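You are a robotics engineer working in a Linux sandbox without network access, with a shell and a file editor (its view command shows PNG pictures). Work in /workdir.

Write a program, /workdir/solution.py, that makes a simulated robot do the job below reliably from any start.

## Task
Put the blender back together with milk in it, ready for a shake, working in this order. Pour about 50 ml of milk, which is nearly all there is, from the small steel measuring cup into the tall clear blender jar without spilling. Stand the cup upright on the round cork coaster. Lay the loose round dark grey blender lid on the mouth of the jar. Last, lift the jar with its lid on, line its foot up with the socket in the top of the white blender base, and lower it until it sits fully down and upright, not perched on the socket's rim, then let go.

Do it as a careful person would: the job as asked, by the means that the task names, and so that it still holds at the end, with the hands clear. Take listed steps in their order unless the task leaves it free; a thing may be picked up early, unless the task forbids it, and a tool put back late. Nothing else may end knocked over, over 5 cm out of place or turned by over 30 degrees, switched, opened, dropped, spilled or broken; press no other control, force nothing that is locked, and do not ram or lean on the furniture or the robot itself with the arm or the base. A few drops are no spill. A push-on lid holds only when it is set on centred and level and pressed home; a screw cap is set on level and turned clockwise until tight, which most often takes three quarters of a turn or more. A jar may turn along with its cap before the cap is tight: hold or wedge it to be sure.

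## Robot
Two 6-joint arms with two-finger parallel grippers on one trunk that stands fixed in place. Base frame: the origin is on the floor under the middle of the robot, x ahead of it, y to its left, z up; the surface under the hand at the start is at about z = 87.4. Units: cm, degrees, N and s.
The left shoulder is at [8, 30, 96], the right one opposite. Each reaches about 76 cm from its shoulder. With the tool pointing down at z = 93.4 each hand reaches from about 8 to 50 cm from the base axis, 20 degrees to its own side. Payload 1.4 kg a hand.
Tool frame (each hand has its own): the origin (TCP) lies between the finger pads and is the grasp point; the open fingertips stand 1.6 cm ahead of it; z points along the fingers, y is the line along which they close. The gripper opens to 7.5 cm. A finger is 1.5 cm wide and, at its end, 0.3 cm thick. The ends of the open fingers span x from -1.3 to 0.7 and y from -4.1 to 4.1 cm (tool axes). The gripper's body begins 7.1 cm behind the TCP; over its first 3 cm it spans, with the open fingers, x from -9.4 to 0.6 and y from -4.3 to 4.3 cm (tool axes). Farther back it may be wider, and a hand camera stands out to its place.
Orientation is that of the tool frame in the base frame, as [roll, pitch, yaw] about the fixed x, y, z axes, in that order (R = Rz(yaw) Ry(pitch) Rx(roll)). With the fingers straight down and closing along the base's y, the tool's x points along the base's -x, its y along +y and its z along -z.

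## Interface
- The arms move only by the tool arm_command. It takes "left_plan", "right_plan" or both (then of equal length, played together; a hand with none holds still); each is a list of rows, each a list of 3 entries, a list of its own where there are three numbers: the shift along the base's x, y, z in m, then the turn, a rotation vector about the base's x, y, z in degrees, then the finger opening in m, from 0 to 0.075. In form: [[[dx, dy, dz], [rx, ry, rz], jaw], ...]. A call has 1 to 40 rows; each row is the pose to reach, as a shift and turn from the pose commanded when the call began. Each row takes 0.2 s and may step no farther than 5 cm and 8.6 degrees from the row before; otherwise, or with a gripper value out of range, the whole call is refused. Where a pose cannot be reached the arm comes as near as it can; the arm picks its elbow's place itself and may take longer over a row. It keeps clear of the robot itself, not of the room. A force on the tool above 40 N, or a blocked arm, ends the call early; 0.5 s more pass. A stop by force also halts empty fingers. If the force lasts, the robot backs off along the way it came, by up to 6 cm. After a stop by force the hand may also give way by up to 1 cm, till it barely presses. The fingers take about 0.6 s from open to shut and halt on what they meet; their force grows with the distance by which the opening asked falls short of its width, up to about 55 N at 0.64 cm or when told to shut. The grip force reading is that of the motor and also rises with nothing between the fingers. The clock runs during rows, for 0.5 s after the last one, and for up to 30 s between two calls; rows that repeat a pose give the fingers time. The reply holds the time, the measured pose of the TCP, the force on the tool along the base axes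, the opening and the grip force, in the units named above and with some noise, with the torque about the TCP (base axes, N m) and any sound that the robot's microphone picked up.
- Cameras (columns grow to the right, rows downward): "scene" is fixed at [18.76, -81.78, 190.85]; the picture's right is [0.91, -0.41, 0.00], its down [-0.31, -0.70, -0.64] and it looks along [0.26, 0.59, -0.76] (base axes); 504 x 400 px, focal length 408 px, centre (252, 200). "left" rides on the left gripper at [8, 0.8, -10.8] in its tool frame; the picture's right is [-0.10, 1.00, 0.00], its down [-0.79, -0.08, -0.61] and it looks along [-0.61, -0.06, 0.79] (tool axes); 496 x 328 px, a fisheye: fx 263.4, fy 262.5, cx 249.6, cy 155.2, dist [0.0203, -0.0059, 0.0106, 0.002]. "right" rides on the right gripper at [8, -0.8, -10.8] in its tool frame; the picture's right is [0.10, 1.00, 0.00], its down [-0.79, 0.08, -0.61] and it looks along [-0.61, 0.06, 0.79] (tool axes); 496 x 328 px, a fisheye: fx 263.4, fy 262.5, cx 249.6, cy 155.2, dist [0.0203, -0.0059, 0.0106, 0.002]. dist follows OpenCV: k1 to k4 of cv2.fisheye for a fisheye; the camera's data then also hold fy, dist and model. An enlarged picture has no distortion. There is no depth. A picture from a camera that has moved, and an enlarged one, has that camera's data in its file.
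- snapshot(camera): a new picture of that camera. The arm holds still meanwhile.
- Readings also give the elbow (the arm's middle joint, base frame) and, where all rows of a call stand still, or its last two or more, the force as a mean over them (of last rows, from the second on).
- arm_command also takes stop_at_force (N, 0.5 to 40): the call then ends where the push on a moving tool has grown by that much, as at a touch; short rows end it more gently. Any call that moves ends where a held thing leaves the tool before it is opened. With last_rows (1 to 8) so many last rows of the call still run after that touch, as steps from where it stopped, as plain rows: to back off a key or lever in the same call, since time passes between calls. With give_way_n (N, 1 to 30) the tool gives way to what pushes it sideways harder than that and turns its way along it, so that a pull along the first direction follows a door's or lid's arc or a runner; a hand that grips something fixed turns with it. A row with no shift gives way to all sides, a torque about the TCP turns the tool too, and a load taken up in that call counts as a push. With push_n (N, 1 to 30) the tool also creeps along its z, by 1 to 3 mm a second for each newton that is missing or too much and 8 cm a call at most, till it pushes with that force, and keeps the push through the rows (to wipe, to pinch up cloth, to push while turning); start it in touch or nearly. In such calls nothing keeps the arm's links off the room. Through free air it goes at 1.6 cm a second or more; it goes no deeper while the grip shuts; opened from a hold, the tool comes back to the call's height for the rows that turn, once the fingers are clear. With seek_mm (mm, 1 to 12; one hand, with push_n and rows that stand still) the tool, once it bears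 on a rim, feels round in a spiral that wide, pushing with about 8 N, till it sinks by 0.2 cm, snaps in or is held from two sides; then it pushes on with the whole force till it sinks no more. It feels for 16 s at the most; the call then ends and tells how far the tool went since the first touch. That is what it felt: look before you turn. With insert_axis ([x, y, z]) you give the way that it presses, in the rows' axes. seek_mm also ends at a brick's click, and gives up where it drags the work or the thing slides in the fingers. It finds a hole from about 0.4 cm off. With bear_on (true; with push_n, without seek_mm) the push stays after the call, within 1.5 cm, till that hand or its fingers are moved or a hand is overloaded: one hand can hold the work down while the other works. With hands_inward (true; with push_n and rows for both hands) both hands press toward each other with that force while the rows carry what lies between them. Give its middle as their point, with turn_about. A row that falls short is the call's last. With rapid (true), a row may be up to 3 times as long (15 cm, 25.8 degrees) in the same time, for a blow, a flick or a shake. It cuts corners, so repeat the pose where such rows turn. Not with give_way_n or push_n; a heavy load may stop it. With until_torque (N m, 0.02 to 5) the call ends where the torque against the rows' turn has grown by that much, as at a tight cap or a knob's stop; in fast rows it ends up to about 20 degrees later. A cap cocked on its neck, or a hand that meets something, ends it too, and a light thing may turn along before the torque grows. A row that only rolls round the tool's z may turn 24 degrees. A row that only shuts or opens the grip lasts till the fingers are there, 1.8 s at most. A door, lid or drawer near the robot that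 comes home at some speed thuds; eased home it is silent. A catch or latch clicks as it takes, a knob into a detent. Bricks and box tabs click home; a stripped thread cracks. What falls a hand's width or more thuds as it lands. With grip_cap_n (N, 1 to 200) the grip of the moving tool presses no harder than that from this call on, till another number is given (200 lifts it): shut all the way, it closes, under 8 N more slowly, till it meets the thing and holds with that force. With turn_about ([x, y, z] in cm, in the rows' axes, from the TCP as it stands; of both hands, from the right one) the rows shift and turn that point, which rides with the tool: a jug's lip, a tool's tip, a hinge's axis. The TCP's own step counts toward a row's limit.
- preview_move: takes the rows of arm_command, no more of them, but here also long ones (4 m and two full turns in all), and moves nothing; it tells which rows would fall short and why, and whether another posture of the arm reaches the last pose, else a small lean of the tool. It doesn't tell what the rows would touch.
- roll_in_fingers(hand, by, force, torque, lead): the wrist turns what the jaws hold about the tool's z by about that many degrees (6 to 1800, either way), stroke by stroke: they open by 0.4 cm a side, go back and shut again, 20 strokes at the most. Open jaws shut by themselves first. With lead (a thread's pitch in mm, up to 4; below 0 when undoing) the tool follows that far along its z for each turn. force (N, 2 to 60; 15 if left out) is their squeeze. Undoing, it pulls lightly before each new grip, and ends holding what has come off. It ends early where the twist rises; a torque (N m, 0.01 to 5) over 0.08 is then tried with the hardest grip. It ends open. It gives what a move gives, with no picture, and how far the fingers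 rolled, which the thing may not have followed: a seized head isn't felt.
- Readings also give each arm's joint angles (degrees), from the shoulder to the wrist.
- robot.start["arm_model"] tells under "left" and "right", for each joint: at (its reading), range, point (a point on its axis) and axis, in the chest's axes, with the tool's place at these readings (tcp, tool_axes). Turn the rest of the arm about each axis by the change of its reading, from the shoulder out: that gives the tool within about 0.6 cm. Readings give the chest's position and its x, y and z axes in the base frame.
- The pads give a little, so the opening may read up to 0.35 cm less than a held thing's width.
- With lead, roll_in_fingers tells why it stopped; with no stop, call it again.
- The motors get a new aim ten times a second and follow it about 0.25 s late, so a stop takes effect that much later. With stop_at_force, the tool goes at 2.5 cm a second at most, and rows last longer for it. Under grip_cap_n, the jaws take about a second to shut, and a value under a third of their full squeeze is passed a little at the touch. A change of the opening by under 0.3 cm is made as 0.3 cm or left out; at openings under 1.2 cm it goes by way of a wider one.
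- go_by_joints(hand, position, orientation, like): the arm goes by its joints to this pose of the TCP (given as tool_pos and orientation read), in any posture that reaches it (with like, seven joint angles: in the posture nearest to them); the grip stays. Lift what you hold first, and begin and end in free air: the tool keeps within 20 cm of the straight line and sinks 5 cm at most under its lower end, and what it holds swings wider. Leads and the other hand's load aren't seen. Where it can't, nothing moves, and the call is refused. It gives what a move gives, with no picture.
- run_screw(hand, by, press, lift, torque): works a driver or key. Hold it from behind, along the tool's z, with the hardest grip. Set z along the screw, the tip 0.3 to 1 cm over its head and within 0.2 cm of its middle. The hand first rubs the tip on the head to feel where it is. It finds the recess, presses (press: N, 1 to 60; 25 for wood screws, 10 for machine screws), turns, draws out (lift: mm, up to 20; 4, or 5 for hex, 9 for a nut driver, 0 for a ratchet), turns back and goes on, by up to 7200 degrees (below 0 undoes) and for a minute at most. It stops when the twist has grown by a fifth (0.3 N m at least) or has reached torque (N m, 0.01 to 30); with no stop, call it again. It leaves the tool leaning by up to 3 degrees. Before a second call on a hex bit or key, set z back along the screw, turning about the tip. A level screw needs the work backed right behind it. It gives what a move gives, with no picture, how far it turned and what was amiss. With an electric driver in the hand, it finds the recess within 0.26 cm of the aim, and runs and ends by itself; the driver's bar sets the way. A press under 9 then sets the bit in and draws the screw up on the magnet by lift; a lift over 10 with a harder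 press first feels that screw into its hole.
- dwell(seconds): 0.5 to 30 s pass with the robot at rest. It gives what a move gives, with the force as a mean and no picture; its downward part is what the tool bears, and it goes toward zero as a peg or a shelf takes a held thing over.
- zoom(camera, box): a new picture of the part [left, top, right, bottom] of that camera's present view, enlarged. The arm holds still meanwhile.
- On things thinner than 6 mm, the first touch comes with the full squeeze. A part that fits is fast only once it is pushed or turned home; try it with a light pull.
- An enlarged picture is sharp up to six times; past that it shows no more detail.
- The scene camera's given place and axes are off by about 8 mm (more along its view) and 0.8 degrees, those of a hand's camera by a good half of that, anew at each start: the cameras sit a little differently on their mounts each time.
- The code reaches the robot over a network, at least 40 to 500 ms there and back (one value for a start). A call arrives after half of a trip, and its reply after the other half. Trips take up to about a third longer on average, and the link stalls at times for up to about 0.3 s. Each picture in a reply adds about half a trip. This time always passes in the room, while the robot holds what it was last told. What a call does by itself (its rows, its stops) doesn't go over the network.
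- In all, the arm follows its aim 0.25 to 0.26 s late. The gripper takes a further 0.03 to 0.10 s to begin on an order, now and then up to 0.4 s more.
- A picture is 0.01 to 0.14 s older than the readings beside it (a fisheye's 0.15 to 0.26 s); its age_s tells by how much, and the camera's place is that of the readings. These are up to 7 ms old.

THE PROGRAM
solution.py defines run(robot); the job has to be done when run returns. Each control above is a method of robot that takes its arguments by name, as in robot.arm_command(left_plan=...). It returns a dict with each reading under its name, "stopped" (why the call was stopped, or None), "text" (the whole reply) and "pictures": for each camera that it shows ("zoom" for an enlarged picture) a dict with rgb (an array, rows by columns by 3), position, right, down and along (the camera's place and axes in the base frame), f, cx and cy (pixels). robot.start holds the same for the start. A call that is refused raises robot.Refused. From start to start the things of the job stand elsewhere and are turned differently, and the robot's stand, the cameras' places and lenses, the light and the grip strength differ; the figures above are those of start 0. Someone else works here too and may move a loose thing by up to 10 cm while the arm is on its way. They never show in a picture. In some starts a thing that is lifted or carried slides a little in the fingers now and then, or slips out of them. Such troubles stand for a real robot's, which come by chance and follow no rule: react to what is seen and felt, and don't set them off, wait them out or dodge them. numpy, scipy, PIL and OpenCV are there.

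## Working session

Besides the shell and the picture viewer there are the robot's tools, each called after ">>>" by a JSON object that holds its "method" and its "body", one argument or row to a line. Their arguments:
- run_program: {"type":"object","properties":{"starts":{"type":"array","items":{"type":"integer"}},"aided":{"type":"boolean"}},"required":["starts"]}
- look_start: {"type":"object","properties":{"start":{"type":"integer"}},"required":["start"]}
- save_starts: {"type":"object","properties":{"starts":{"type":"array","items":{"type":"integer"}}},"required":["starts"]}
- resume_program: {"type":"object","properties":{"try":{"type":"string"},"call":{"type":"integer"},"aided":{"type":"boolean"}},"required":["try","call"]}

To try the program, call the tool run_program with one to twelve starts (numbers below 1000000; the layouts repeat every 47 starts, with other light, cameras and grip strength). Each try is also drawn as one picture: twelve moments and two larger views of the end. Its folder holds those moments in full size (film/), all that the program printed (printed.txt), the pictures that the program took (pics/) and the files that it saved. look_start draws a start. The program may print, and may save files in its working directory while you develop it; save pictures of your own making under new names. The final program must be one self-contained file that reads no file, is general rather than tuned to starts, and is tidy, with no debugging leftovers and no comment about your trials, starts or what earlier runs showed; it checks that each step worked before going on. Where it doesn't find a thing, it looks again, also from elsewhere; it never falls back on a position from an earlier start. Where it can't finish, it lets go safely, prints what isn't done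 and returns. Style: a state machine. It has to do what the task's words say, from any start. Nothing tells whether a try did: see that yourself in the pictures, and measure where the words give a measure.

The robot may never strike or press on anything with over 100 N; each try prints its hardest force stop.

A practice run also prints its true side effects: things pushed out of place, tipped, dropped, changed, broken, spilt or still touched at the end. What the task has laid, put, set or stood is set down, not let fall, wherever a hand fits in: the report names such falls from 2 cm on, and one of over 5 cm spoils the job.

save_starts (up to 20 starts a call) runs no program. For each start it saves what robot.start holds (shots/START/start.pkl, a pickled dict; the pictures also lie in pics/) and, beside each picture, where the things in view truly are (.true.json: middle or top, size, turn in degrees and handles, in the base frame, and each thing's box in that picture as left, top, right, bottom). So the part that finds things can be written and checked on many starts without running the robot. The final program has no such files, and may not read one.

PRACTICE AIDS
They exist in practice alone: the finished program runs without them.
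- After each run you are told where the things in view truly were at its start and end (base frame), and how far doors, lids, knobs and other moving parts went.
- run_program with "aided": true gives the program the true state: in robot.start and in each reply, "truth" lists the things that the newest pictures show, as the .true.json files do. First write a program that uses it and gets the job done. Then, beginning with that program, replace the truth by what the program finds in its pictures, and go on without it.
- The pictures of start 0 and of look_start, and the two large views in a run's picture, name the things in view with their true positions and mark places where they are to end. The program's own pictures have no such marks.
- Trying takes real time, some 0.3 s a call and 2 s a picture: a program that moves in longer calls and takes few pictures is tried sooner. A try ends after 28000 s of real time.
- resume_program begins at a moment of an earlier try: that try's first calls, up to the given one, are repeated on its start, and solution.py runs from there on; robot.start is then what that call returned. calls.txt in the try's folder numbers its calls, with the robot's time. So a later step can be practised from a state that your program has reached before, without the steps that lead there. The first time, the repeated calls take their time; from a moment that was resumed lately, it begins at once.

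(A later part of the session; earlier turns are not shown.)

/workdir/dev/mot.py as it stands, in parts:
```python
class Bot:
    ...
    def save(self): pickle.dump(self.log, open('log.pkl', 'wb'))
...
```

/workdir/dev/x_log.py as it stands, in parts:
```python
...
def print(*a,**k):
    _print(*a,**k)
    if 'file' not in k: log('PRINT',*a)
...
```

View /workdir/dev/a.png

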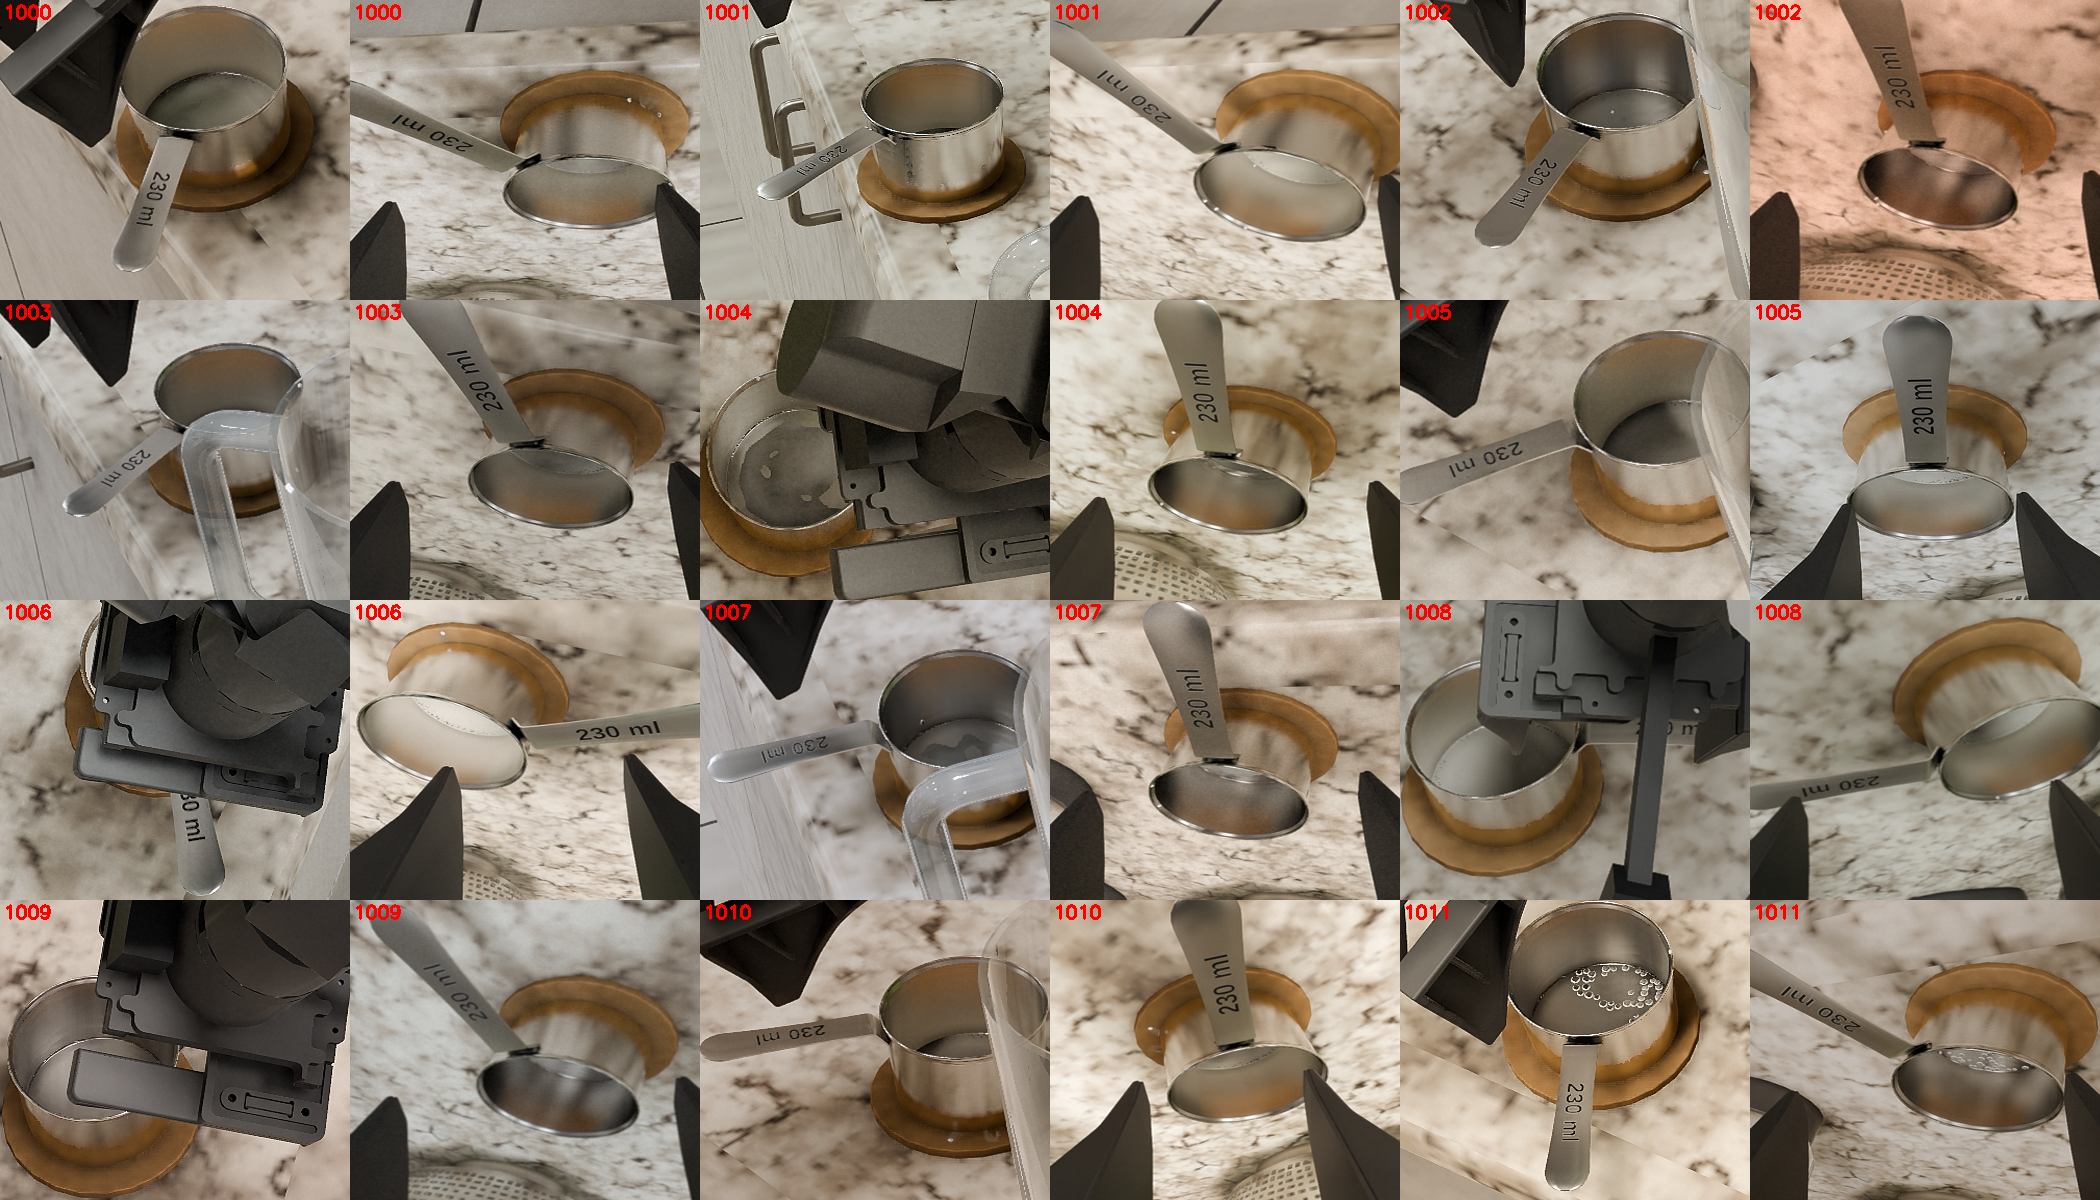

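```bash
cd /workdir; ls; ls src; wc -l src/*.py solution.py; cmp solution.py dev/final_a.py && echo same; ls tries 2>/dev/null | tail -20
```

```text
__pycache__
dev
pics
runs
shots
solution.py
src
start0
p10_geometry.py
p20_arm.py
p30_room.py
p40_routes.py
p45_body.py
p50_camera.py
p55_calibration.py
p60_outlines.py
p65_plans.py
p70_senses.py
p80_hands.py
p90_job.py
   128 src/p10_geometry.py
   102 src/p20_arm.py
   124 src/p30_room.py
    77 src/p40_routes.py
   184 src/p45_body.py
   137 src/p50_camera.py
    32 src/p55_calibration.py
   232 src/p60_outlines.py
   209 src/p65_plans.py
   278 src/p70_senses.py
   255 src/p80_hands.py
   294 src/p90_job.py
  2052 solution.py
  4104 total
same
```

```bash
cd /workdir; grep -n "milk\|MILK" solution.py | head -100
```

```text
1:"""Pours the milk into the blender jar, stands the cup on the coaster, lays the lid on the jar and seats the jar.
999:def milk_seen(looks, cup):
1000:    """Millilitres in a standing cup, from the height at which the milk meets the far wall; None if unclear."""
1762:WANTED_MILK, LEAST_MILK, SLOW_MILK = 50.0, 44.0, 5.5
1772:        self.milk, self.poured, self.pours, self.tipped = None, None, 0, False
1802:        return {"pour the milk": self.tipped,
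1817:            state, name = self.check_milk, None
1850:    def measure_milk(self):
1858:            milk = milk_seen(self.looks("cup", cup, 0.0, helper=helper), cup)
1859:            if milk is not None:
1860:                return milk
1861:        raise Trouble("the level of the milk cannot be seen")
1868:        if self.milk is None:
1869:            self.milk = self.measure_milk()
1877:        """Brings a jar that stands too far off to where the milk can be poured into it."""
1889:        kept = self.milk - WANTED_MILK - SLOW_MILK - 3 * self.pours
1890:        onset, last = tilt_that_leaves(self.milk + 15), tilt_that_leaves(kept) if kept > 2 else MOST_TILT
1913:    def check_milk(self):
1914:        left = self.measure_milk()
1915:        self.poured = self.milk - left
1916:        print(f"About {self.poured:.0f} of {self.milk:.0f} ml are in the jar.")
1917:        self.tipped = self.poured > LEAST_MILK or left < 6 or self.pours > 2
2028:                self.milk = None
```

```bash
cd /workdir; cat src/p90_job.py
```

```text
# ---------------------------------------------------------------- the job

# Millilitres; the last ones run so slowly that they stay in the cup.
WANTED_MILK, LEAST_MILK, SLOW_MILK = 50.0, 44.0, 5.5
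MOST_TROUBLES = 24


class Job(Hands):
    """A state machine: each state is a method that does one step, checks it and names the next."""

    def __init__(self, robot):
        super().__init__(robot)
        self.counter, self.sightings = None, {hand: [] for hand in SIDE}
        self.milk, self.poured, self.pours, self.tipped = None, None, 0, False
        self.troubles, self.troubles_in_hand = 0, 0

    def run(self):
        state, last_tries = self.survey, 3
        while state:
            try:
                state = state()
            except (Trouble, self.robot.Refused) as trouble:
                print(f"{state.__name__}: {trouble}")
                self.troubles += 8 if isinstance(trouble, Lost) else 1
                self.troubles_in_hand += 4 if isinstance(trouble, Askew) else 1
                self.troubles_in_hand *= self.held is not None
                if self.troubles < MOST_TROUBLES:
                    state = self.recover
                else:
                    state, last_tries = self.give_up if last_tries else None, last_tries - 1
        left = [step for step, done in self.steps().items() if not done]
        print("Not done: " + "; ".join(left) if left else "The blender is ready.")

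    def rests_in_place(self, name, within, lean):
        """Whether a thing was last seen to rest on what it is meant for."""
        under, height = RESTS[name]
        if name not in self.things or under not in self.things or name in self.lost:
            return False
        T, under = self.things[name], self.things[under]
        return apart(T, under) < within and abs(T[2, 3] - under[2, 3] - height) < 0.8 and tilt_of(T) < lean

    def steps(self):
        closed = "closed jar" in self.things or bool(self.held) and self.held.name == "closed jar"
        return {"pour the milk": self.tipped,
                "stand the cup on the coaster": self.rests_in_place("cup", 1.3, 5.0),
                "lay the lid on the jar": closed,
                "seat the jar in the base": self.rests_in_place("closed jar", 1.0, 4.0)}

    def next_step(self):
        """The first state whose work is still to do; a thing that it has no use for is put aside first."""
        if not self.calibrated:
            return self.calibrate if "kitchen" in self.things else self.survey
        tipped, cup_stands, closed, seated = self.steps().values()
        if not tipped:
            state, name = self.take_cup, "cup"
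        elif not cup_stands:
            state, name = self.stand_cup, "cup"
        elif self.poured is None:
            state, name = self.check_milk, None
        elif not closed:
            lid_waits = "lid" in self.things and self.things["lid"][2, 3] < COUNTER + 1
            state, name = (self.place_jar, "jar") if lid_waits else (self.take_lid, "lid")
        else:
            state, name = (self.inspect, None) if seated else (self.take_jar, "closed jar")
        return self.free_hand if self.held and (self.held.name != name or self.troubles_in_hand > 3) else state

    def survey(self):
        for arm in self.arms:
            if arm.tool()[2, 3] < COUNTER + 5:
                arm.follow([shifted(arm.tool(), [-2, 0, 14])])
        self.park()
        self.counter = CounterMap(self.strips())
        self.find("base")
        self.things["kitchen"] = self.things["base"]
        return self.calibrate

    def calibrate(self):
        """Finds the errors of the arms and the cameras, so that all agree on where things are."""
        for name in ("jar", "cup", "lid", "coaster"):
            self.find(name)
        for arm in self.arms:
            self.sight_counter(arm, self.counter, self.sightings[arm.hand])
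        T = true_cameras(self.scene, self.arms, sum(self.sightings.values(), []))
        for name, old in self.things.items():
            self.things[name] = standing(*self.scene.ground(old[:3, 3], T), heading_of(old))
        self.scene.T, self.calibrated = T, True
        for name in without(self.things, "kitchen"):
            self.find(name)
        self.things["kitchen"] = self.things["base"]
        return self.next_step()

    def measure_milk(self):
        """Millilitres in the standing cup, seen from two sides where a hand can get there."""
        self.find("cup")
        cup = self.things["cup"]
        for arm in sorted(self.arms, key=lambda a: -SIDE[a.hand] * cup[1, 3]):
            self.park(self.other(arm))
            helper = self.post(arm, "cup", cup, (22, 40), (42, 58))
            self.watch()
            milk = milk_seen(self.looks("cup", cup, 0.0, helper=helper), cup)
            if milk is not None:
                return milk
        raise Trouble("the level of the milk cannot be seen")

    def take_cup(self):
        def finish_with(arm, grip):
            to_coaster = min(coaster_strain(arm, grip, self.things).min(), MOVE_COST + 1)
            return pour_strain(arm, grip, self.things).min() + to_coaster

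        if self.milk is None:
            self.milk = self.measure_milk()
        self.find("cup")
        self.find("jar")
        if pour_strain_at(self.arms, self.things, self.things["jar"][None])[0] > 2 * MOVE_COST:
            return self.free_hand if self.held else self.fetch_jar
        return self.pour if self.make("cup", self.plan("cup", finish_with)) else self.take_cup

    def fetch_jar(self):
        """Brings a jar that stands too far off to where the milk can be poured into it."""
        def finish_from(jars):
            return shortfall(-pour_strain_at(self.arms, self.things, jars), 0, -MOVE_COST, -MOVE_COST)

        self.make("jar", self.plan("jar", lambda arm, grip: min(self.seating_cost(arm, grip), 3.0), finish_from))
        return self.next_step()

    def pour(self):
        """Tips the cup just so far that it keeps what is not wanted."""
        _, arm, grip, _ = self.held
        jar, heading = self.things["jar"], HEADINGS[easiest(pour_strain(arm, grip, self.things))]
        self.carry(pouring(jar, grip, heading, 0))
        kept = self.milk - WANTED_MILK - SLOW_MILK - 3 * self.pours
        onset, last = tilt_that_leaves(self.milk + 15), tilt_that_leaves(kept) if kept > 2 else MOST_TILT
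        self.bring(*pouring(jar, grip, heading, np.linspace(0, onset, 8)), angle=5.0)
        self.watch()
        self.bring(*pouring(jar, grip, heading, np.linspace(onset, last - 5, 12)), angle=2.0)
        self.see_held()
        self.hold_at(pouring(jar, grip, heading, last))
        self.robot.dwell(seconds=6)
        self.tipped, self.poured, self.pours = True, None, self.pours + 1
        self.bring(*pouring(jar, grip, heading, np.linspace(last, 0, 12)), angle=5.0)
        return self.stand_cup

    def stand_cup(self):
        if not self.held:
            self.find("cup")
            self.find("coaster")
        if self.make("cup", self.plan("cup", lambda arm, grip: coaster_strain(arm, grip, self.things).min())):
            costs = coaster_strain(self.held.arm, self.held.grip, self.things)
            self.set_down(coaster_places(self.things)[easiest(costs)])
            self.find("coaster")
            if not self.steps()["stand the cup on the coaster"]:
                raise Trouble("the cup stands off the middle of the coaster")
        return self.next_step()

    def check_milk(self):
        left = self.measure_milk()
        self.poured = self.milk - left
        print(f"About {self.poured:.0f} of {self.milk:.0f} ml are in the jar.")
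        self.tipped = self.poured > LEAST_MILK or left < 6 or self.pours > 2
        return self.next_step()

    def seating_cost(self, arm, grip):
        return seat_strain(arm, grip, self.things, self.scene.eye).min()

    def place_jar(self):
        """Stands the jar where the lid can be laid on it and from where it can be lifted onto the base."""
        self.find("jar")
        move = self.plan("jar", self.seating_cost, lambda jars: lid_strain_at(self.arms, self.things, jars))
        if move.place is not None:
            self.make("jar", move)
            return self.place_jar
        return self.free_hand if self.held else self.take_lid

    def take_lid(self):
        self.find("lid")
        self.find("jar")
        move = self.plan("lid", lambda arm, grip: lid_strain(arm, grip, self.things, self.things["jar"]).min())
        return self.lay_lid if self.make("lid", move) else self.take_lid

    def lay_lid(self):
        _, arm, grip, _ = self.held
        best = easiest(lid_strain(arm, grip, self.things, self.things["jar"]))
        above = shifted(lid_places(self.things["jar"])[best], LIFT * UP)
        self.carry(above)
        for aside in (0, -0.35, 0.35, 0):
            self.lift(above)
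            self.refine("jar")
            place = dipping(arm, lid_places(self.things["jar"])[best], 0, aside, 0, 0)
            self.dip_lid(place)
            if self.held_pose()[2, 3] < place[2, 3] + 0.14:
                break
        self.let_go()
        self.refine("jar")
        if not (self.see_askew("lid", hand=arm) and self.rests_in_place("lid", 0.6, 2.0)):
            self.things["lid"] = upright(self.things["lid"])
            raise Trouble("the lid does not lie flat on the jar")
        del self.things["lid"]
        self.things["closed jar"] = self.things.pop("jar")
        return self.next_step()

    def dip_lid(self, place):
        """Dips the near edge of the lid into the jar's mouth, draws it to the wall, and lets the far edge down."""
        arm = self.held.arm
        self.hover(dipping(arm, place, 0.6, 0, LIFT))
        self.bring(dipping(arm, place, 0.6, 0, 0.7), dipping(arm, place, -0.5, 0, 0.7), step=0.3)
        self.bring(dipping(arm, place, -0.5, 0, -0.1, 0), step=0.3, angle=1.0, touching=True)
        self.lower(place)

    def take_jar(self):
        self.find("closed jar")
        self.refine("base")
        return self.seat_jar if self.make("closed jar", self.plan("closed jar", self.seating_cost)) else self.take_jar

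    def seat_jar(self):
        _, arm, grip, _ = self.held
        seat = seat_places(self.things)[easiest(seat_strain(arm, grip, self.things, self.scene.eye))]
        self.carry(before_seat(arm, seat))
        helper = self.post_at_socket(self.other(arm))
        for ahead, aside in ((0.9, 0), (1.3, 0), (1.1, 0.6), (1.1, -0.6)):
            self.hover(dipping(arm, seat, ahead, aside, OVER_RIM), helper)
            self.ease_in(seat, ahead, aside)
            self.see_held(helper)
            if self.held_pose()[2, 3] < seat[2, 3] + 1.2 and apart(self.held_pose(), seat) < 1.5:
                arm.bear(0)
                self.let_go()
                return self.inspect
            self.bring(dipping(arm, seat, 0, 0, OVER_RIM + 0.7), step=0.5, touching=True)
        raise Trouble("the jar's foot does not enter the socket")

    def ease_in(self, seat, ahead, aside):
        """Dips the near edge of the foot into the socket, draws it back till it drops, and rights the jar."""
        arm, floor = self.held.arm, seat[2, 3]
        self.bring(dipping(arm, seat, ahead, aside, SOCKET_DEPTH - 0.5), dipping(arm, seat, ahead - 0.5, aside, -1.0),
                   step=0.4)
        self.feel_down([dipping(arm, seat, back, 0.7 * (-1) ** i, -1.0)
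                        for i, back in enumerate(np.arange(ahead - 0.8, -1.2, -0.3))], floor + 1.7)
        self.feel_down([dipping(arm, seat, back, 0, -1.0, 0) for back in (0, -0.4, 0.4, 0)], floor + 0.4)

    def post_at_socket(self, arm):
        """Brings a hand's camera level with the socket and makes it agree with the scene camera on where that is."""
        base, outline = self.things["base"], whole("base")
        if not self.post(arm, "base", base, (30, 70), (8, 30)):
            return None
        looks = self.looks("base", base, helper=arm)[1:]
        seen = polish(looks, outline, base, base, [0.4, 0.4, 0.4, 0, 0, 0])
        if score(looks, outline, seen) < 0.6 * LEAST["base"][0]:
            return None
        arm.errors[6:9] += (base - seen)[:3, 3]
        return arm

    def inspect(self):
        """With the hands clear, looks whether all still holds."""
        self.park()
        self.find("cup")
        self.find("coaster")
        if not self.see_askew("closed jar"):
            self.find("closed jar")
        if not all(self.steps().values()):
            raise Trouble("not everything is in its place")

    def free_hand(self):
        self.put_aside()
        self.troubles_in_hand = 0
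        return self.next_step()

    def back_off(self):
        """Takes the hand away from a thing that it does not hold, and a held thing off its support."""
        if self.held and not self.holds():
            if not self.pours:
                self.milk = None
            self.let_go()
        elif self.way_out:
            self.withdraw()
        elif self.held and room_gap(moved_balls(self.held_pose(), SKIN[self.held.name]), self.things) < 0.5:
            self.lift(shifted(self.held_pose(), LIFT * UP))

    def recover(self):
        self.back_off()
        gone = self.gone()
        self.lost.update(gone)
        for name in gone:
            self.find(name)
        return self.next_step()

    def give_up(self):
        self.back_off()
        self.lost.update(self.gone())
        if self.held:
            self.put_aside()
        self.park()


def run(robot):
    Job(robot).run()
```

```bash
cd /workdir; sed -n 985,1060p solution.py; grep -n "def tilt_that_leaves" -A28 solution.py; ls runs | tail; ls runs/066* | head -30
```

```text
def fit_standing(looks, name, T, reach):
    """The pose of a standing thing within reach of T, and how sure that is: from 1 on it counts as seen."""
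    body, handle = OUTLINES[name]
    steps = np.arange(-reach, reach + 0.01, 0.15 + reach / 80)
    T = best_places(looks, body, T, steps, steps)[0]
    T = polish(looks, body, T, T, [0.15, 0.15, 0, 0, 0, 0])
    if handle is not None:
        poses = T @ standing(0, 0, 0, np.arange(0, 360, 0.7))
        T = poses[matched(looks, handle, poses, 0.08)[0].argmax()]
        T = polish(looks, whole(name), T, T, [0.05, 0.05, 0, 0, 0, 0.7])
    return T, min(score(looks, part, T) / least for part, least in zip(OUTLINES[name], LEAST[name]))


def milk_seen(looks, cup):
    """Millilitres in a standing cup, from the height at which the milk meets the far wall; None if unclear."""
    levels, arc, sums = np.arange(CUP_FLOOR - 0.1, 3.2, 0.02), edge(ring(CUP_INNER, 0, 120)[32:89]), 0
    for look in looks:
        T = polish([look], whole("cup"), cup, cup, [0.25, 0.25, 0, 0, 0, 1.0])
        poses = standing(T[0, 3], T[1, 3], T[2, 3] + levels, bearing(look.view.eye - T[:3, 3]))
        sums = sums + matched([look], arc, poses)[0] * (score([look], CUP_OUTLINE, T) > LEAST["cup"][0])
    level = np.average(levels, weights=np.exp((sums - sums.max()) / 0.02))
    return np.pi * CUP_INNER ** 2 * max(level - CUP_FLOOR, 0) if sums.max() > 0.25 else None


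def tilt_that_leaves(millilitres):
    """The tilt at which the cup holds no more than this."""
    tilts, x = np.arange(90, 20, -0.5), np.linspace(-CUP_INNER, CUP_INNER, 200)
    depth = np.maximum(CUP_HEIGHT - CUP_FLOOR - np.outer(np.tan(np.radians(tilts)), CUP_INNER - x), 0)
    return np.interp(millilitres, depth @ np.sqrt(CUP_INNER ** 2 - x * x) * 2 * (x[1] - x[0]), tilts)


# ---------------------------------------------------------------- grips and plans

# T is the tool in the thing's frame, and back the way from there to where the open hand waits.
# The opening lies between the two widths while the thing is held. A cup pours toward lip.
Grip = namedtuple("Grip", "T back jaw widths cost lip", defaults=[0.0])


def jar_grips():
    """The fingers cross the handle, so that the jar's weight bears on their faces."""
    crossings = (60, 2.1, 7), (68, 2.1, 3.4), (76, 2.1, 1.2), (86, 2.1, 0), (99, 1.8, 0.9), (106, 0.5, 5)
    heights = (83, 10.8), (90, 11.2), (90, 12.6), (97, 12.4), (97, 13.8), (104, 14.8)
    for (across, depth, cost), side, (lean, z) in product(crossings, (1, -1), heights):
        T = pose(spin(1, 5.2) @ pointing(180 + side * across, lean), [9.88 + 0.091 * z, 0, z]) @ pose(p=depth * UP)
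        yield Grip(T, -(depth + 4.2) * T[:3, 2], 3.6, (1.1, 1.9), abs(lean - 93) / 20 + cost)


def cup_grips():
    """By the edges of the handle, or else by the rim, away from where it pours."""
    for lean, lip in product((-30, -15, 0, 15, 30, 42, 52, 58), (90, -90)):
        yield Grip(pose(pointing(180, lean), [7.8, 0, 4.9]), 4 * UP, 4.6, (1.3, 2.2), 0.5 * (not 0 <= lean < 55), lip)
    for place, side, lean in product((-110, -85, -60, -40, 40, 60, 85, 110), (1, -1), (25, 45)):
        T = standing(0, 0, 0, place) @ pose(pointing(90 * side, lean), [3.75, 0, CUP_HEIGHT - 0.6])
        yield Grip(T, 4.5 * UP, 3.6, (0.1, 1.2), 2.0, place + 180)


def lid_grips():
    for heading, lean in product(range(-75, 76, 25), (40, 52)):
        yield Grip(pose(pointing(heading, lean), 3.3 * UP), 3.5 * UP, 6.8, (3.4, 4.3), 0.0)


GRIPS = {"jar": list(jar_grips()), "cup": list(cup_grips()), "lid": list(lid_grips())}
GRIPS["closed jar"] = GRIPS["jar"]
HEADINGS = np.arange(0, 360, 15.0)
LIFT, OVER_RIM, MOST_TILT, DIP, MOVE_COST = 2.5, SOCKET_DEPTH + 1.8, 97.0, 7.0, 4.0


def regripped(grip, T):
    """The grip with the tool at another pose on the thing."""
    return grip._replace(T=T, back=T[:3, :3] @ grip.T[:3, :3].T @ grip.back)


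def shortfall(value, enough, least, limit):
    """Nothing where the value is enough, some down to the least, much below that, and infinite below the limit."""
    share = np.maximum(enough - value, 0) / (enough - least)
1010:def tilt_that_leaves(millilitres):
1011-    """The tilt at which the cup holds no more than this."""
1012-    tilts, x = np.arange(90, 20, -0.5), np.linspace(-CUP_INNER, CUP_INNER, 200)
1013-    depth = np.maximum(CUP_HEIGHT - CUP_FLOOR - np.outer(np.tan(np.radians(tilts)), CUP_INNER - x), 0)
1014-    return np.interp(millilitres, depth @ np.sqrt(CUP_INNER ** 2 - x * x) * 2 * (x[1] - x[0]), tilts)
1015-
1016-
1017-# ---------------------------------------------------------------- grips and plans
1018-
1019-# T is the tool in the thing's frame, and back the way from there to where the open hand waits.
1020-# The opening lies between the two widths while the thing is held. A cup pours toward lip.
1021-Grip = namedtuple("Grip", "T back jaw widths cost lip", defaults=[0.0])
1022-
1023-
1024-def jar_grips():
1025-    """The fingers cross the handle, so that the jar's weight bears on their faces."""
1026-    crossings = (60, 2.1, 7), (68, 2.1, 3.4), (76, 2.1, 1.2), (86, 2.1, 0), (99, 1.8, 0.9), (106, 0.5, 5)
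1027-    heights = (83, 10.8), (90, 11.2), (90, 12.6), (97, 12.4), (97, 13.8), (104, 14.8)
1028-    for (across, depth, cost), side, (lean, z) in product(crossings, (1, -1), heights):
1029-        T = pose(spin(1, 5.2) @ pointing(180 + side * across, lean), [9.88 + 0.091 * z, 0, z]) @ pose(p=depth * UP)
1030-        yield Grip(T, -(depth + 4.2) * T[:3, 2], 3.6, (1.1, 1.9), abs(lean - 93) / 20 + cost)
1031-
1032-
1033-def cup_grips():
1034-    """By the edges of the handle, or else by the rim, away from where it pours."""
1035-    for lean, lip in product((-30, -15, 0, 15, 30, 42, 52, 58), (90, -90)):
1036-        yield Grip(pose(pointing(180, lean), [7.8, 0, 4.9]), 4 * UP, 4.6, (1.3, 2.2), 0.5 * (not 0 <= lean < 55), lip)
1037-    for place, side, lean in product((-110, -85, -60, -40, 40, 60, 85, 110), (1, -1), (25, 45)):
1038-        T = standing(0, 0, 0, place) @ pose(pointing(90 * side, lean), [3.75, 0, CUP_HEIGHT - 0.6])
066_start1002
066_start1003
066_start1004
066_start1005
066_start1006
066_start1007
066_start1008
066_start1009
066_start1010
066_start1011
runs/066_start1000:
calls.txt
film
film.png
pics
printed.txt
solution.py

runs/066_start1001:
calls.txt
film
film.png
pics
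printed.txt
solution.py

runs/066_start1002:
calls.txt
film
film.png
pics
printed.txt
solution.py

runs/066_start1003:
calls.txt
film
film.png
pics
printed.txt
```

```bash
cd /workdir; cat runs/066_start1001/printed.txt; tail -40 runs/066_start1001/calls.txt | cut -c1-200; ls runs/066_start1001/pics | tail -20; ls runs/066_start1001/film
```

```text
About 50 of 65 ml are in the jar.
The blender is ready.
380 599.2 s snapshot
381 611.9 s arm_command
382 612.1 s zoom
383 612.3 s snapshot
384 612.6 s zoom
385 613.0 s zoom
386 613.2 s snapshot
387 613.5 s zoom
388 619.6 s go_by_joints
389 620.7 s dwell
390 620.9 s zoom
391 621.1 s snapshot
392 621.4 s zoom
393 627.7 s go_by_joints
394 628.9 s dwell
395 629.9 s go_by_joints
396 631.0 s dwell
397 631.9 s go_by_joints
398 633.1 s dwell
399 634.0 s go_by_joints
400 635.1 s dwell
401 636.0 s go_by_joints
402 637.2 s dwell
403 638.3 s go_by_joints
404 639.5 s dwell
405 639.6 s zoom
406 639.9 s snapshot
407 640.1 s zoom
408 645.6 s go_by_joints
409 646.5 s go_by_joints
410 647.9 s arm_command
411 649.3 s arm_command
412 651.6 s arm_command
413 651.8 s zoom
414 658.5 s arm_command
415 660.4 s zoom
416 666.5 s arm_command
417 666.7 s zoom
418 667.1 s zoom
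419 667.4 s zoom
431_left.json
431_left.png
432_zoom.json
432_zoom.png
445_zoom.json
445_zoom.png
446_left.json
446_left.png
447_zoom.json
447_zoom.png
453_zoom.json
453_zoom.png
456_zoom.json
456_zoom.png
458_zoom.json
458_zoom.png
459_zoom.json
459_zoom.png
460_zoom.json
460_zoom.png
00_0s.png
01_55s.png
02_89s.png
03_110s.png
04_150s.png
05_187s.png
06_240s.png
07_299s.png
08_374s.png
09_445s.png
10_552s.png
11_668s.png
```

View /workdir/runs/066_start1001/film.png

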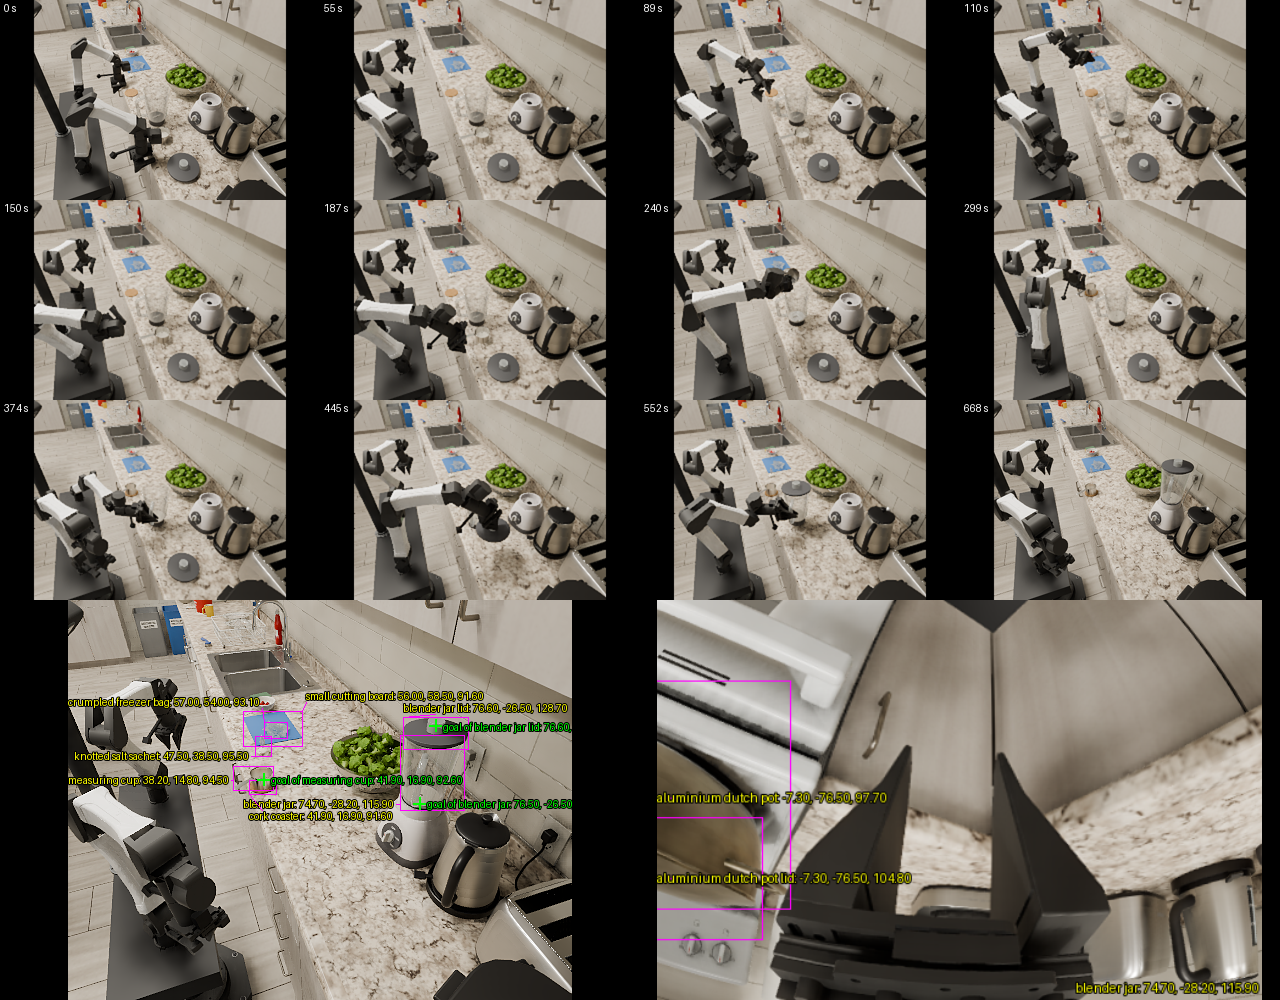

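```bash
cd /workdir; cat > dev/lastzoom.py <<'E'
import sys,glob
from PIL import Image, ImageDraw
out=sys.argv[1]; runs=sys.argv[2:]
ims=[]
for r in runs:
    f=sorted(glob.glob(f'runs/{r}/pics/*_zoom.png'))[-1]
    im=Image.open(f).convert('RGB'); 
    s=640/max(im.size); im=im.resize((int(im.size[0]*s),int(im.size[1]*s)),Image.LANCZOS)
    ImageDraw.Draw(im).text((4,4),r,fill=(255,0,0)); ims.append(im)
W=sum(i.size[0] for i in ims); H=max(i.size[1] for i in ims)
m=Image.new('RGB',(W,H)); x=0
for i in ims: m.paste(i,(x,0)); x+=i.size[0]
m.save(out); print(m.size)
E
python3 dev/lastzoom.py dev/lz1.png 066_start1001 066_start1000 066_start1003; grep -n "def see_askew" -A28 solution.py; grep -n "^RESTS" -B2 -A3 solution.py
```

```text
(1920, 507)
1405:    def see_askew(self, name, **cameras):
1406-        """Measures a thing that may sit too high or tilted on another; tells whether it is seen."""
1407-        T, outline = self.things[name], whole(name)
1408-        looks = self.looks(name, T, 4.0, **cameras)
1409-        spread = np.array([0.2, 0.2, 0.15, 1.0, 1.0, 0 if OUTLINES[name][1] is None else 2.0])
1410-        guesses = ((T, 1), (T, 4), (shifted(T, SOCKET_DEPTH * UP), 4))
1411-        fits = np.array([polish(looks, outline, guess, guess, wider * spread) for guess, wider in guesses])
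1412-        best = fits[(matched(looks, outline, fits)[0] - [0, 0.03, 0.05]).argmax()]
1413-        seen = score(looks, outline, best) > LEAST[name][0]
1414-        if len(looks) == 1:
1415-            # One camera hardly tells how far away the thing is.
1416-            sight = unit(bounds(name, best)[0] - self.scene.eye)
1417-            best = shifted(best, np.clip((T - best)[:3, 3] @ sight, -2, 2) * sight)
1418-        if seen:
1419-            self.note(name, best)
1420-        return seen
1421-
1422-    def spot_near(self, name):
1423-        T = self.things[name]
1424-        return self.see_askew(name) if T[2, 3] > COUNTER + 1 else self.spot(name, T, 12)
1425-
1426-    def candidates(self, name):
1427-        """The likeliest places for a thing anywhere on the counter."""
1428-        if name == "base":
1429-            views = [self.enlarged("scene", self.scene, (np.array([76, -22, COUNTER + 16]), 26))]
1430-            spans = (60, 92), (-50, 5)
1431-        else:
1432-            views, spans = self.strips(), ((30, 72), (-70, 45))
1433-        looks = [self.look_at(view, name, standing(60, 0, COUNTER)) for view in views]
1508-         "jar": (5.5, [0.5, 0, 9]), "closed jar": (6.4, [0.5, 0, 11])}
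1509-# What a thing is meant to rest on, and how high that is.
1510:RESTS = {"cup": ("coaster", COASTER_TOP), "lid": ("jar", LID_ON_JAR[2, 3]), "closed jar": ("base", SOCKET_FLOOR)}
1511-# Shifts and turns of a thing in the fingers, in the tool's axes: the usual ones and those when it swings round.
1512-SLIDE, SWING = np.array([0.25, 0.12, 0.25, 1.2, 3.0, 1.2]), np.array([1.5, 0.5, 1.0, 10.0, 25.0, 5.0])
1513-PAUSES = (24, 11)
```

View /workdir/dev/lz1.png

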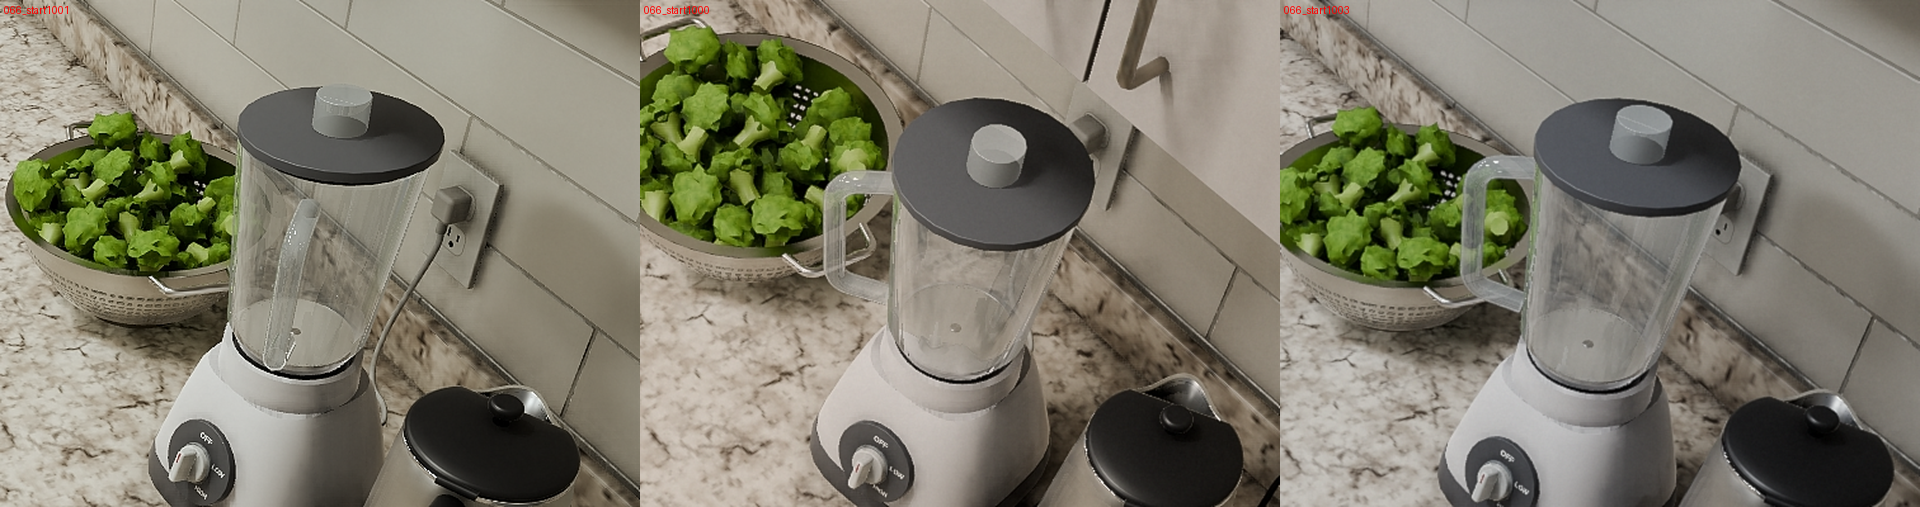

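```bash
cd /workdir; grep -n "LID_\|^def lid_\|LID " solution.py | head -40; sed -n '/^def lid_outline/,/^$/p' solution.py; ls dev | head -150; cat runs/066_start1001/calls.txt | awk '{print $1,$2,$4}' | sed -n 255,345p | tr '\n' ';'
```

```text
241:LID_RIM, LID_TOP, KNOB = 7.5, 1.8, 2.0
245:LID_ON_JAR = pose(p=(0, 0, JAR_HEIGHT - 0.6))
254:    "lid": {"cones": [(LID_RIM, LID_RIM, 0, LID_TOP)],
260:SHAPES["closed jar"] = {"cones": SHAPES["jar"]["cones"] + [(6.8, 7.3, 16, 22), (LID_RIM, LID_RIM, 22, 23.2),
826:LID_OUTLINE = np.vstack([hoop(7.4, 1.69, half=1), hoop(7.4, 1.69, half=-1, above=1, dark=1),
835:    "closed jar": (np.vstack([GLASS_OUTLINE, raised(LID_OUTLINE, LID_ON_JAR[2, 3])]), HANDLE_OUTLINE),
836:    "lid": (LID_OUTLINE, None),
851:LID_COVER = np.vstack([np.c_[ring(5.3, 1.3, 10), np.full(10, 2.3)], [0, 0, 1.8, 3.4]])
853:COVERS = {"cup": CUP_COVER, "lid": LID_COVER, "jar": np.array([[0, 0, 2.2, 5.8]]),
854:          "closed jar": np.vstack([moved_balls(LID_ON_JAR, LID_COVER), [0, 0, 2.2, 5.8]]),
1042:def lid_grips():
1146:def lid_places(jars):
1147:    return turned((jars @ LID_ON_JAR)[..., None, :, :])
1150:def lid_strain(arm, grip, things, jars):
1157:def lid_strain_at(arms, things, jars):
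1510:RESTS = {"cup": ("coaster", COASTER_TOP), "lid": ("jar", LID_ON_JAR[2, 3]), "closed jar": ("base", SOCKET_FLOOR)}
a.png
a1.py
a2.py
a3.py
a4.py
a5.py
b.png
b1.pkl
b1.py
b2.py
b3.py
c.txt
c1.py
c10.py
c2.py
c3.py
c5.py
c6.py
c7.py
c8.py
c9.py
cal0.py
cams.pkl
dims.py
e.py
e1.py
e10.py
e11.py
e12.py
e13.py
e2.py
e3.py
e4.py
e5.py
e6.py
e7.py
e8.py
e9.py
ed.py
final_a.py
h1.py
h2.py
h3.py
h4.py
kin.py
l.txt
lastzoom.py
lib.py
lz1.png
m.png
m1.py
m2.py
mk.sh
mont.py
mot.py
mv.py
o1.txt
o2.txt
p1.py
p1a.txt
p1b.txt
p2.py
p2a.txt
p2b.txt
p3.py
p3a.txt
p3b.txt
r1.py
r2.py
r3.py
r4.py
r5.py
reg.pkl
s1.py
s2.py
show.py
sl.py
src_038
src_039
src_043
src_049
src_051
src_054
src_061
st.py
st2.py
summ.py
t0.py
t1.py
t2.py
t3.py
t4.py
t5.py
tally.py
v1.pkl
v1.py
v2.py
v3.py
v4.py
v7.pkl
vis0.py
x_aid.py
x_common.py
x_e1.py
x_e2.py
x_e3.py
x_log.py
x_swing.py
x_t.py
z1.py
z1.txt
255 399.6 zoom;256 402.0 zoom;257 407.1 arm_command;258 412.0 arm_command;259 413.4 arm_command;260 414.6 zoom;261 416.5 arm_command;262 416.7 zoom;263 418.6 arm_command;264 418.8 zoom;265 420.5 arm_command;266 420.6 zoom;267 420.9 snapshot;268 422.4 arm_command;269 423.6 arm_command;270 424.7 arm_command;271 426.2 arm_command;272 428.1 arm_command;273 429.7 arm_command;274 429.9 zoom;275 430.1 snapshot;276 434.2 arm_command;277 435.1 arm_command;278 436.0 arm_command;279 437.7 zoom;280 438.1 zoom;281 438.3 snapshot;282 444.6 arm_command;283 444.8 zoom;284 445.2 zoom;285 445.4 snapshot;286 451.4 arm_command;287 451.6 zoom;288 451.9 zoom;289 452.2 snapshot;290 457.8 arm_command;291 458.0 zoom;292 458.3 zoom;293 458.6 snapshot;294 463.5 arm_command;295 464.3 arm_command;296 464.5 zoom;297 465.1 zoom;298 465.3 snapshot;299 469.9 arm_command;300 470.7 arm_command;301 470.9 zoom;302 471.1 snapshot;303 477.9 arm_command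;304 480.8 arm_command;305 482.3 arm_command;306 484.2 arm_command;307 486.1 arm_command;308 487.8 arm_command;309 487.9 zoom;310 488.5 zoom;311 488.7 snapshot;312 493.4 arm_command;313 494.3 arm_command;314 495.2 arm_command;315 495.3 zoom;316 495.6 snapshot;317 499.5 arm_command;318 503.3 arm_command;319 506.1 arm_command;320 507.6 arm_command;321 509.5 arm_command;322 510.8 arm_command;323 513.1 arm_command;324 514.8 arm_command;325 514.9 zoom;326 515.5 zoom;327 515.7 snapshot;328 518.3 zoom;329 518.9 zoom;330 521.1 arm_command;331 523.3 zoom;332 527.4 arm_command;333 527.5 zoom;334 531.4 arm_command;335 531.6 zoom;336 531.8 snapshot;337 535.1 arm_command;338 536.4 arm_command;339 537.9 arm_command;340 538.8 go_by_joints;341 539.9 dwell;342 540.8 go_by_joints;343 542.0 dwell;344 542.9 go_by_joints;345 544.1 dwell;
```

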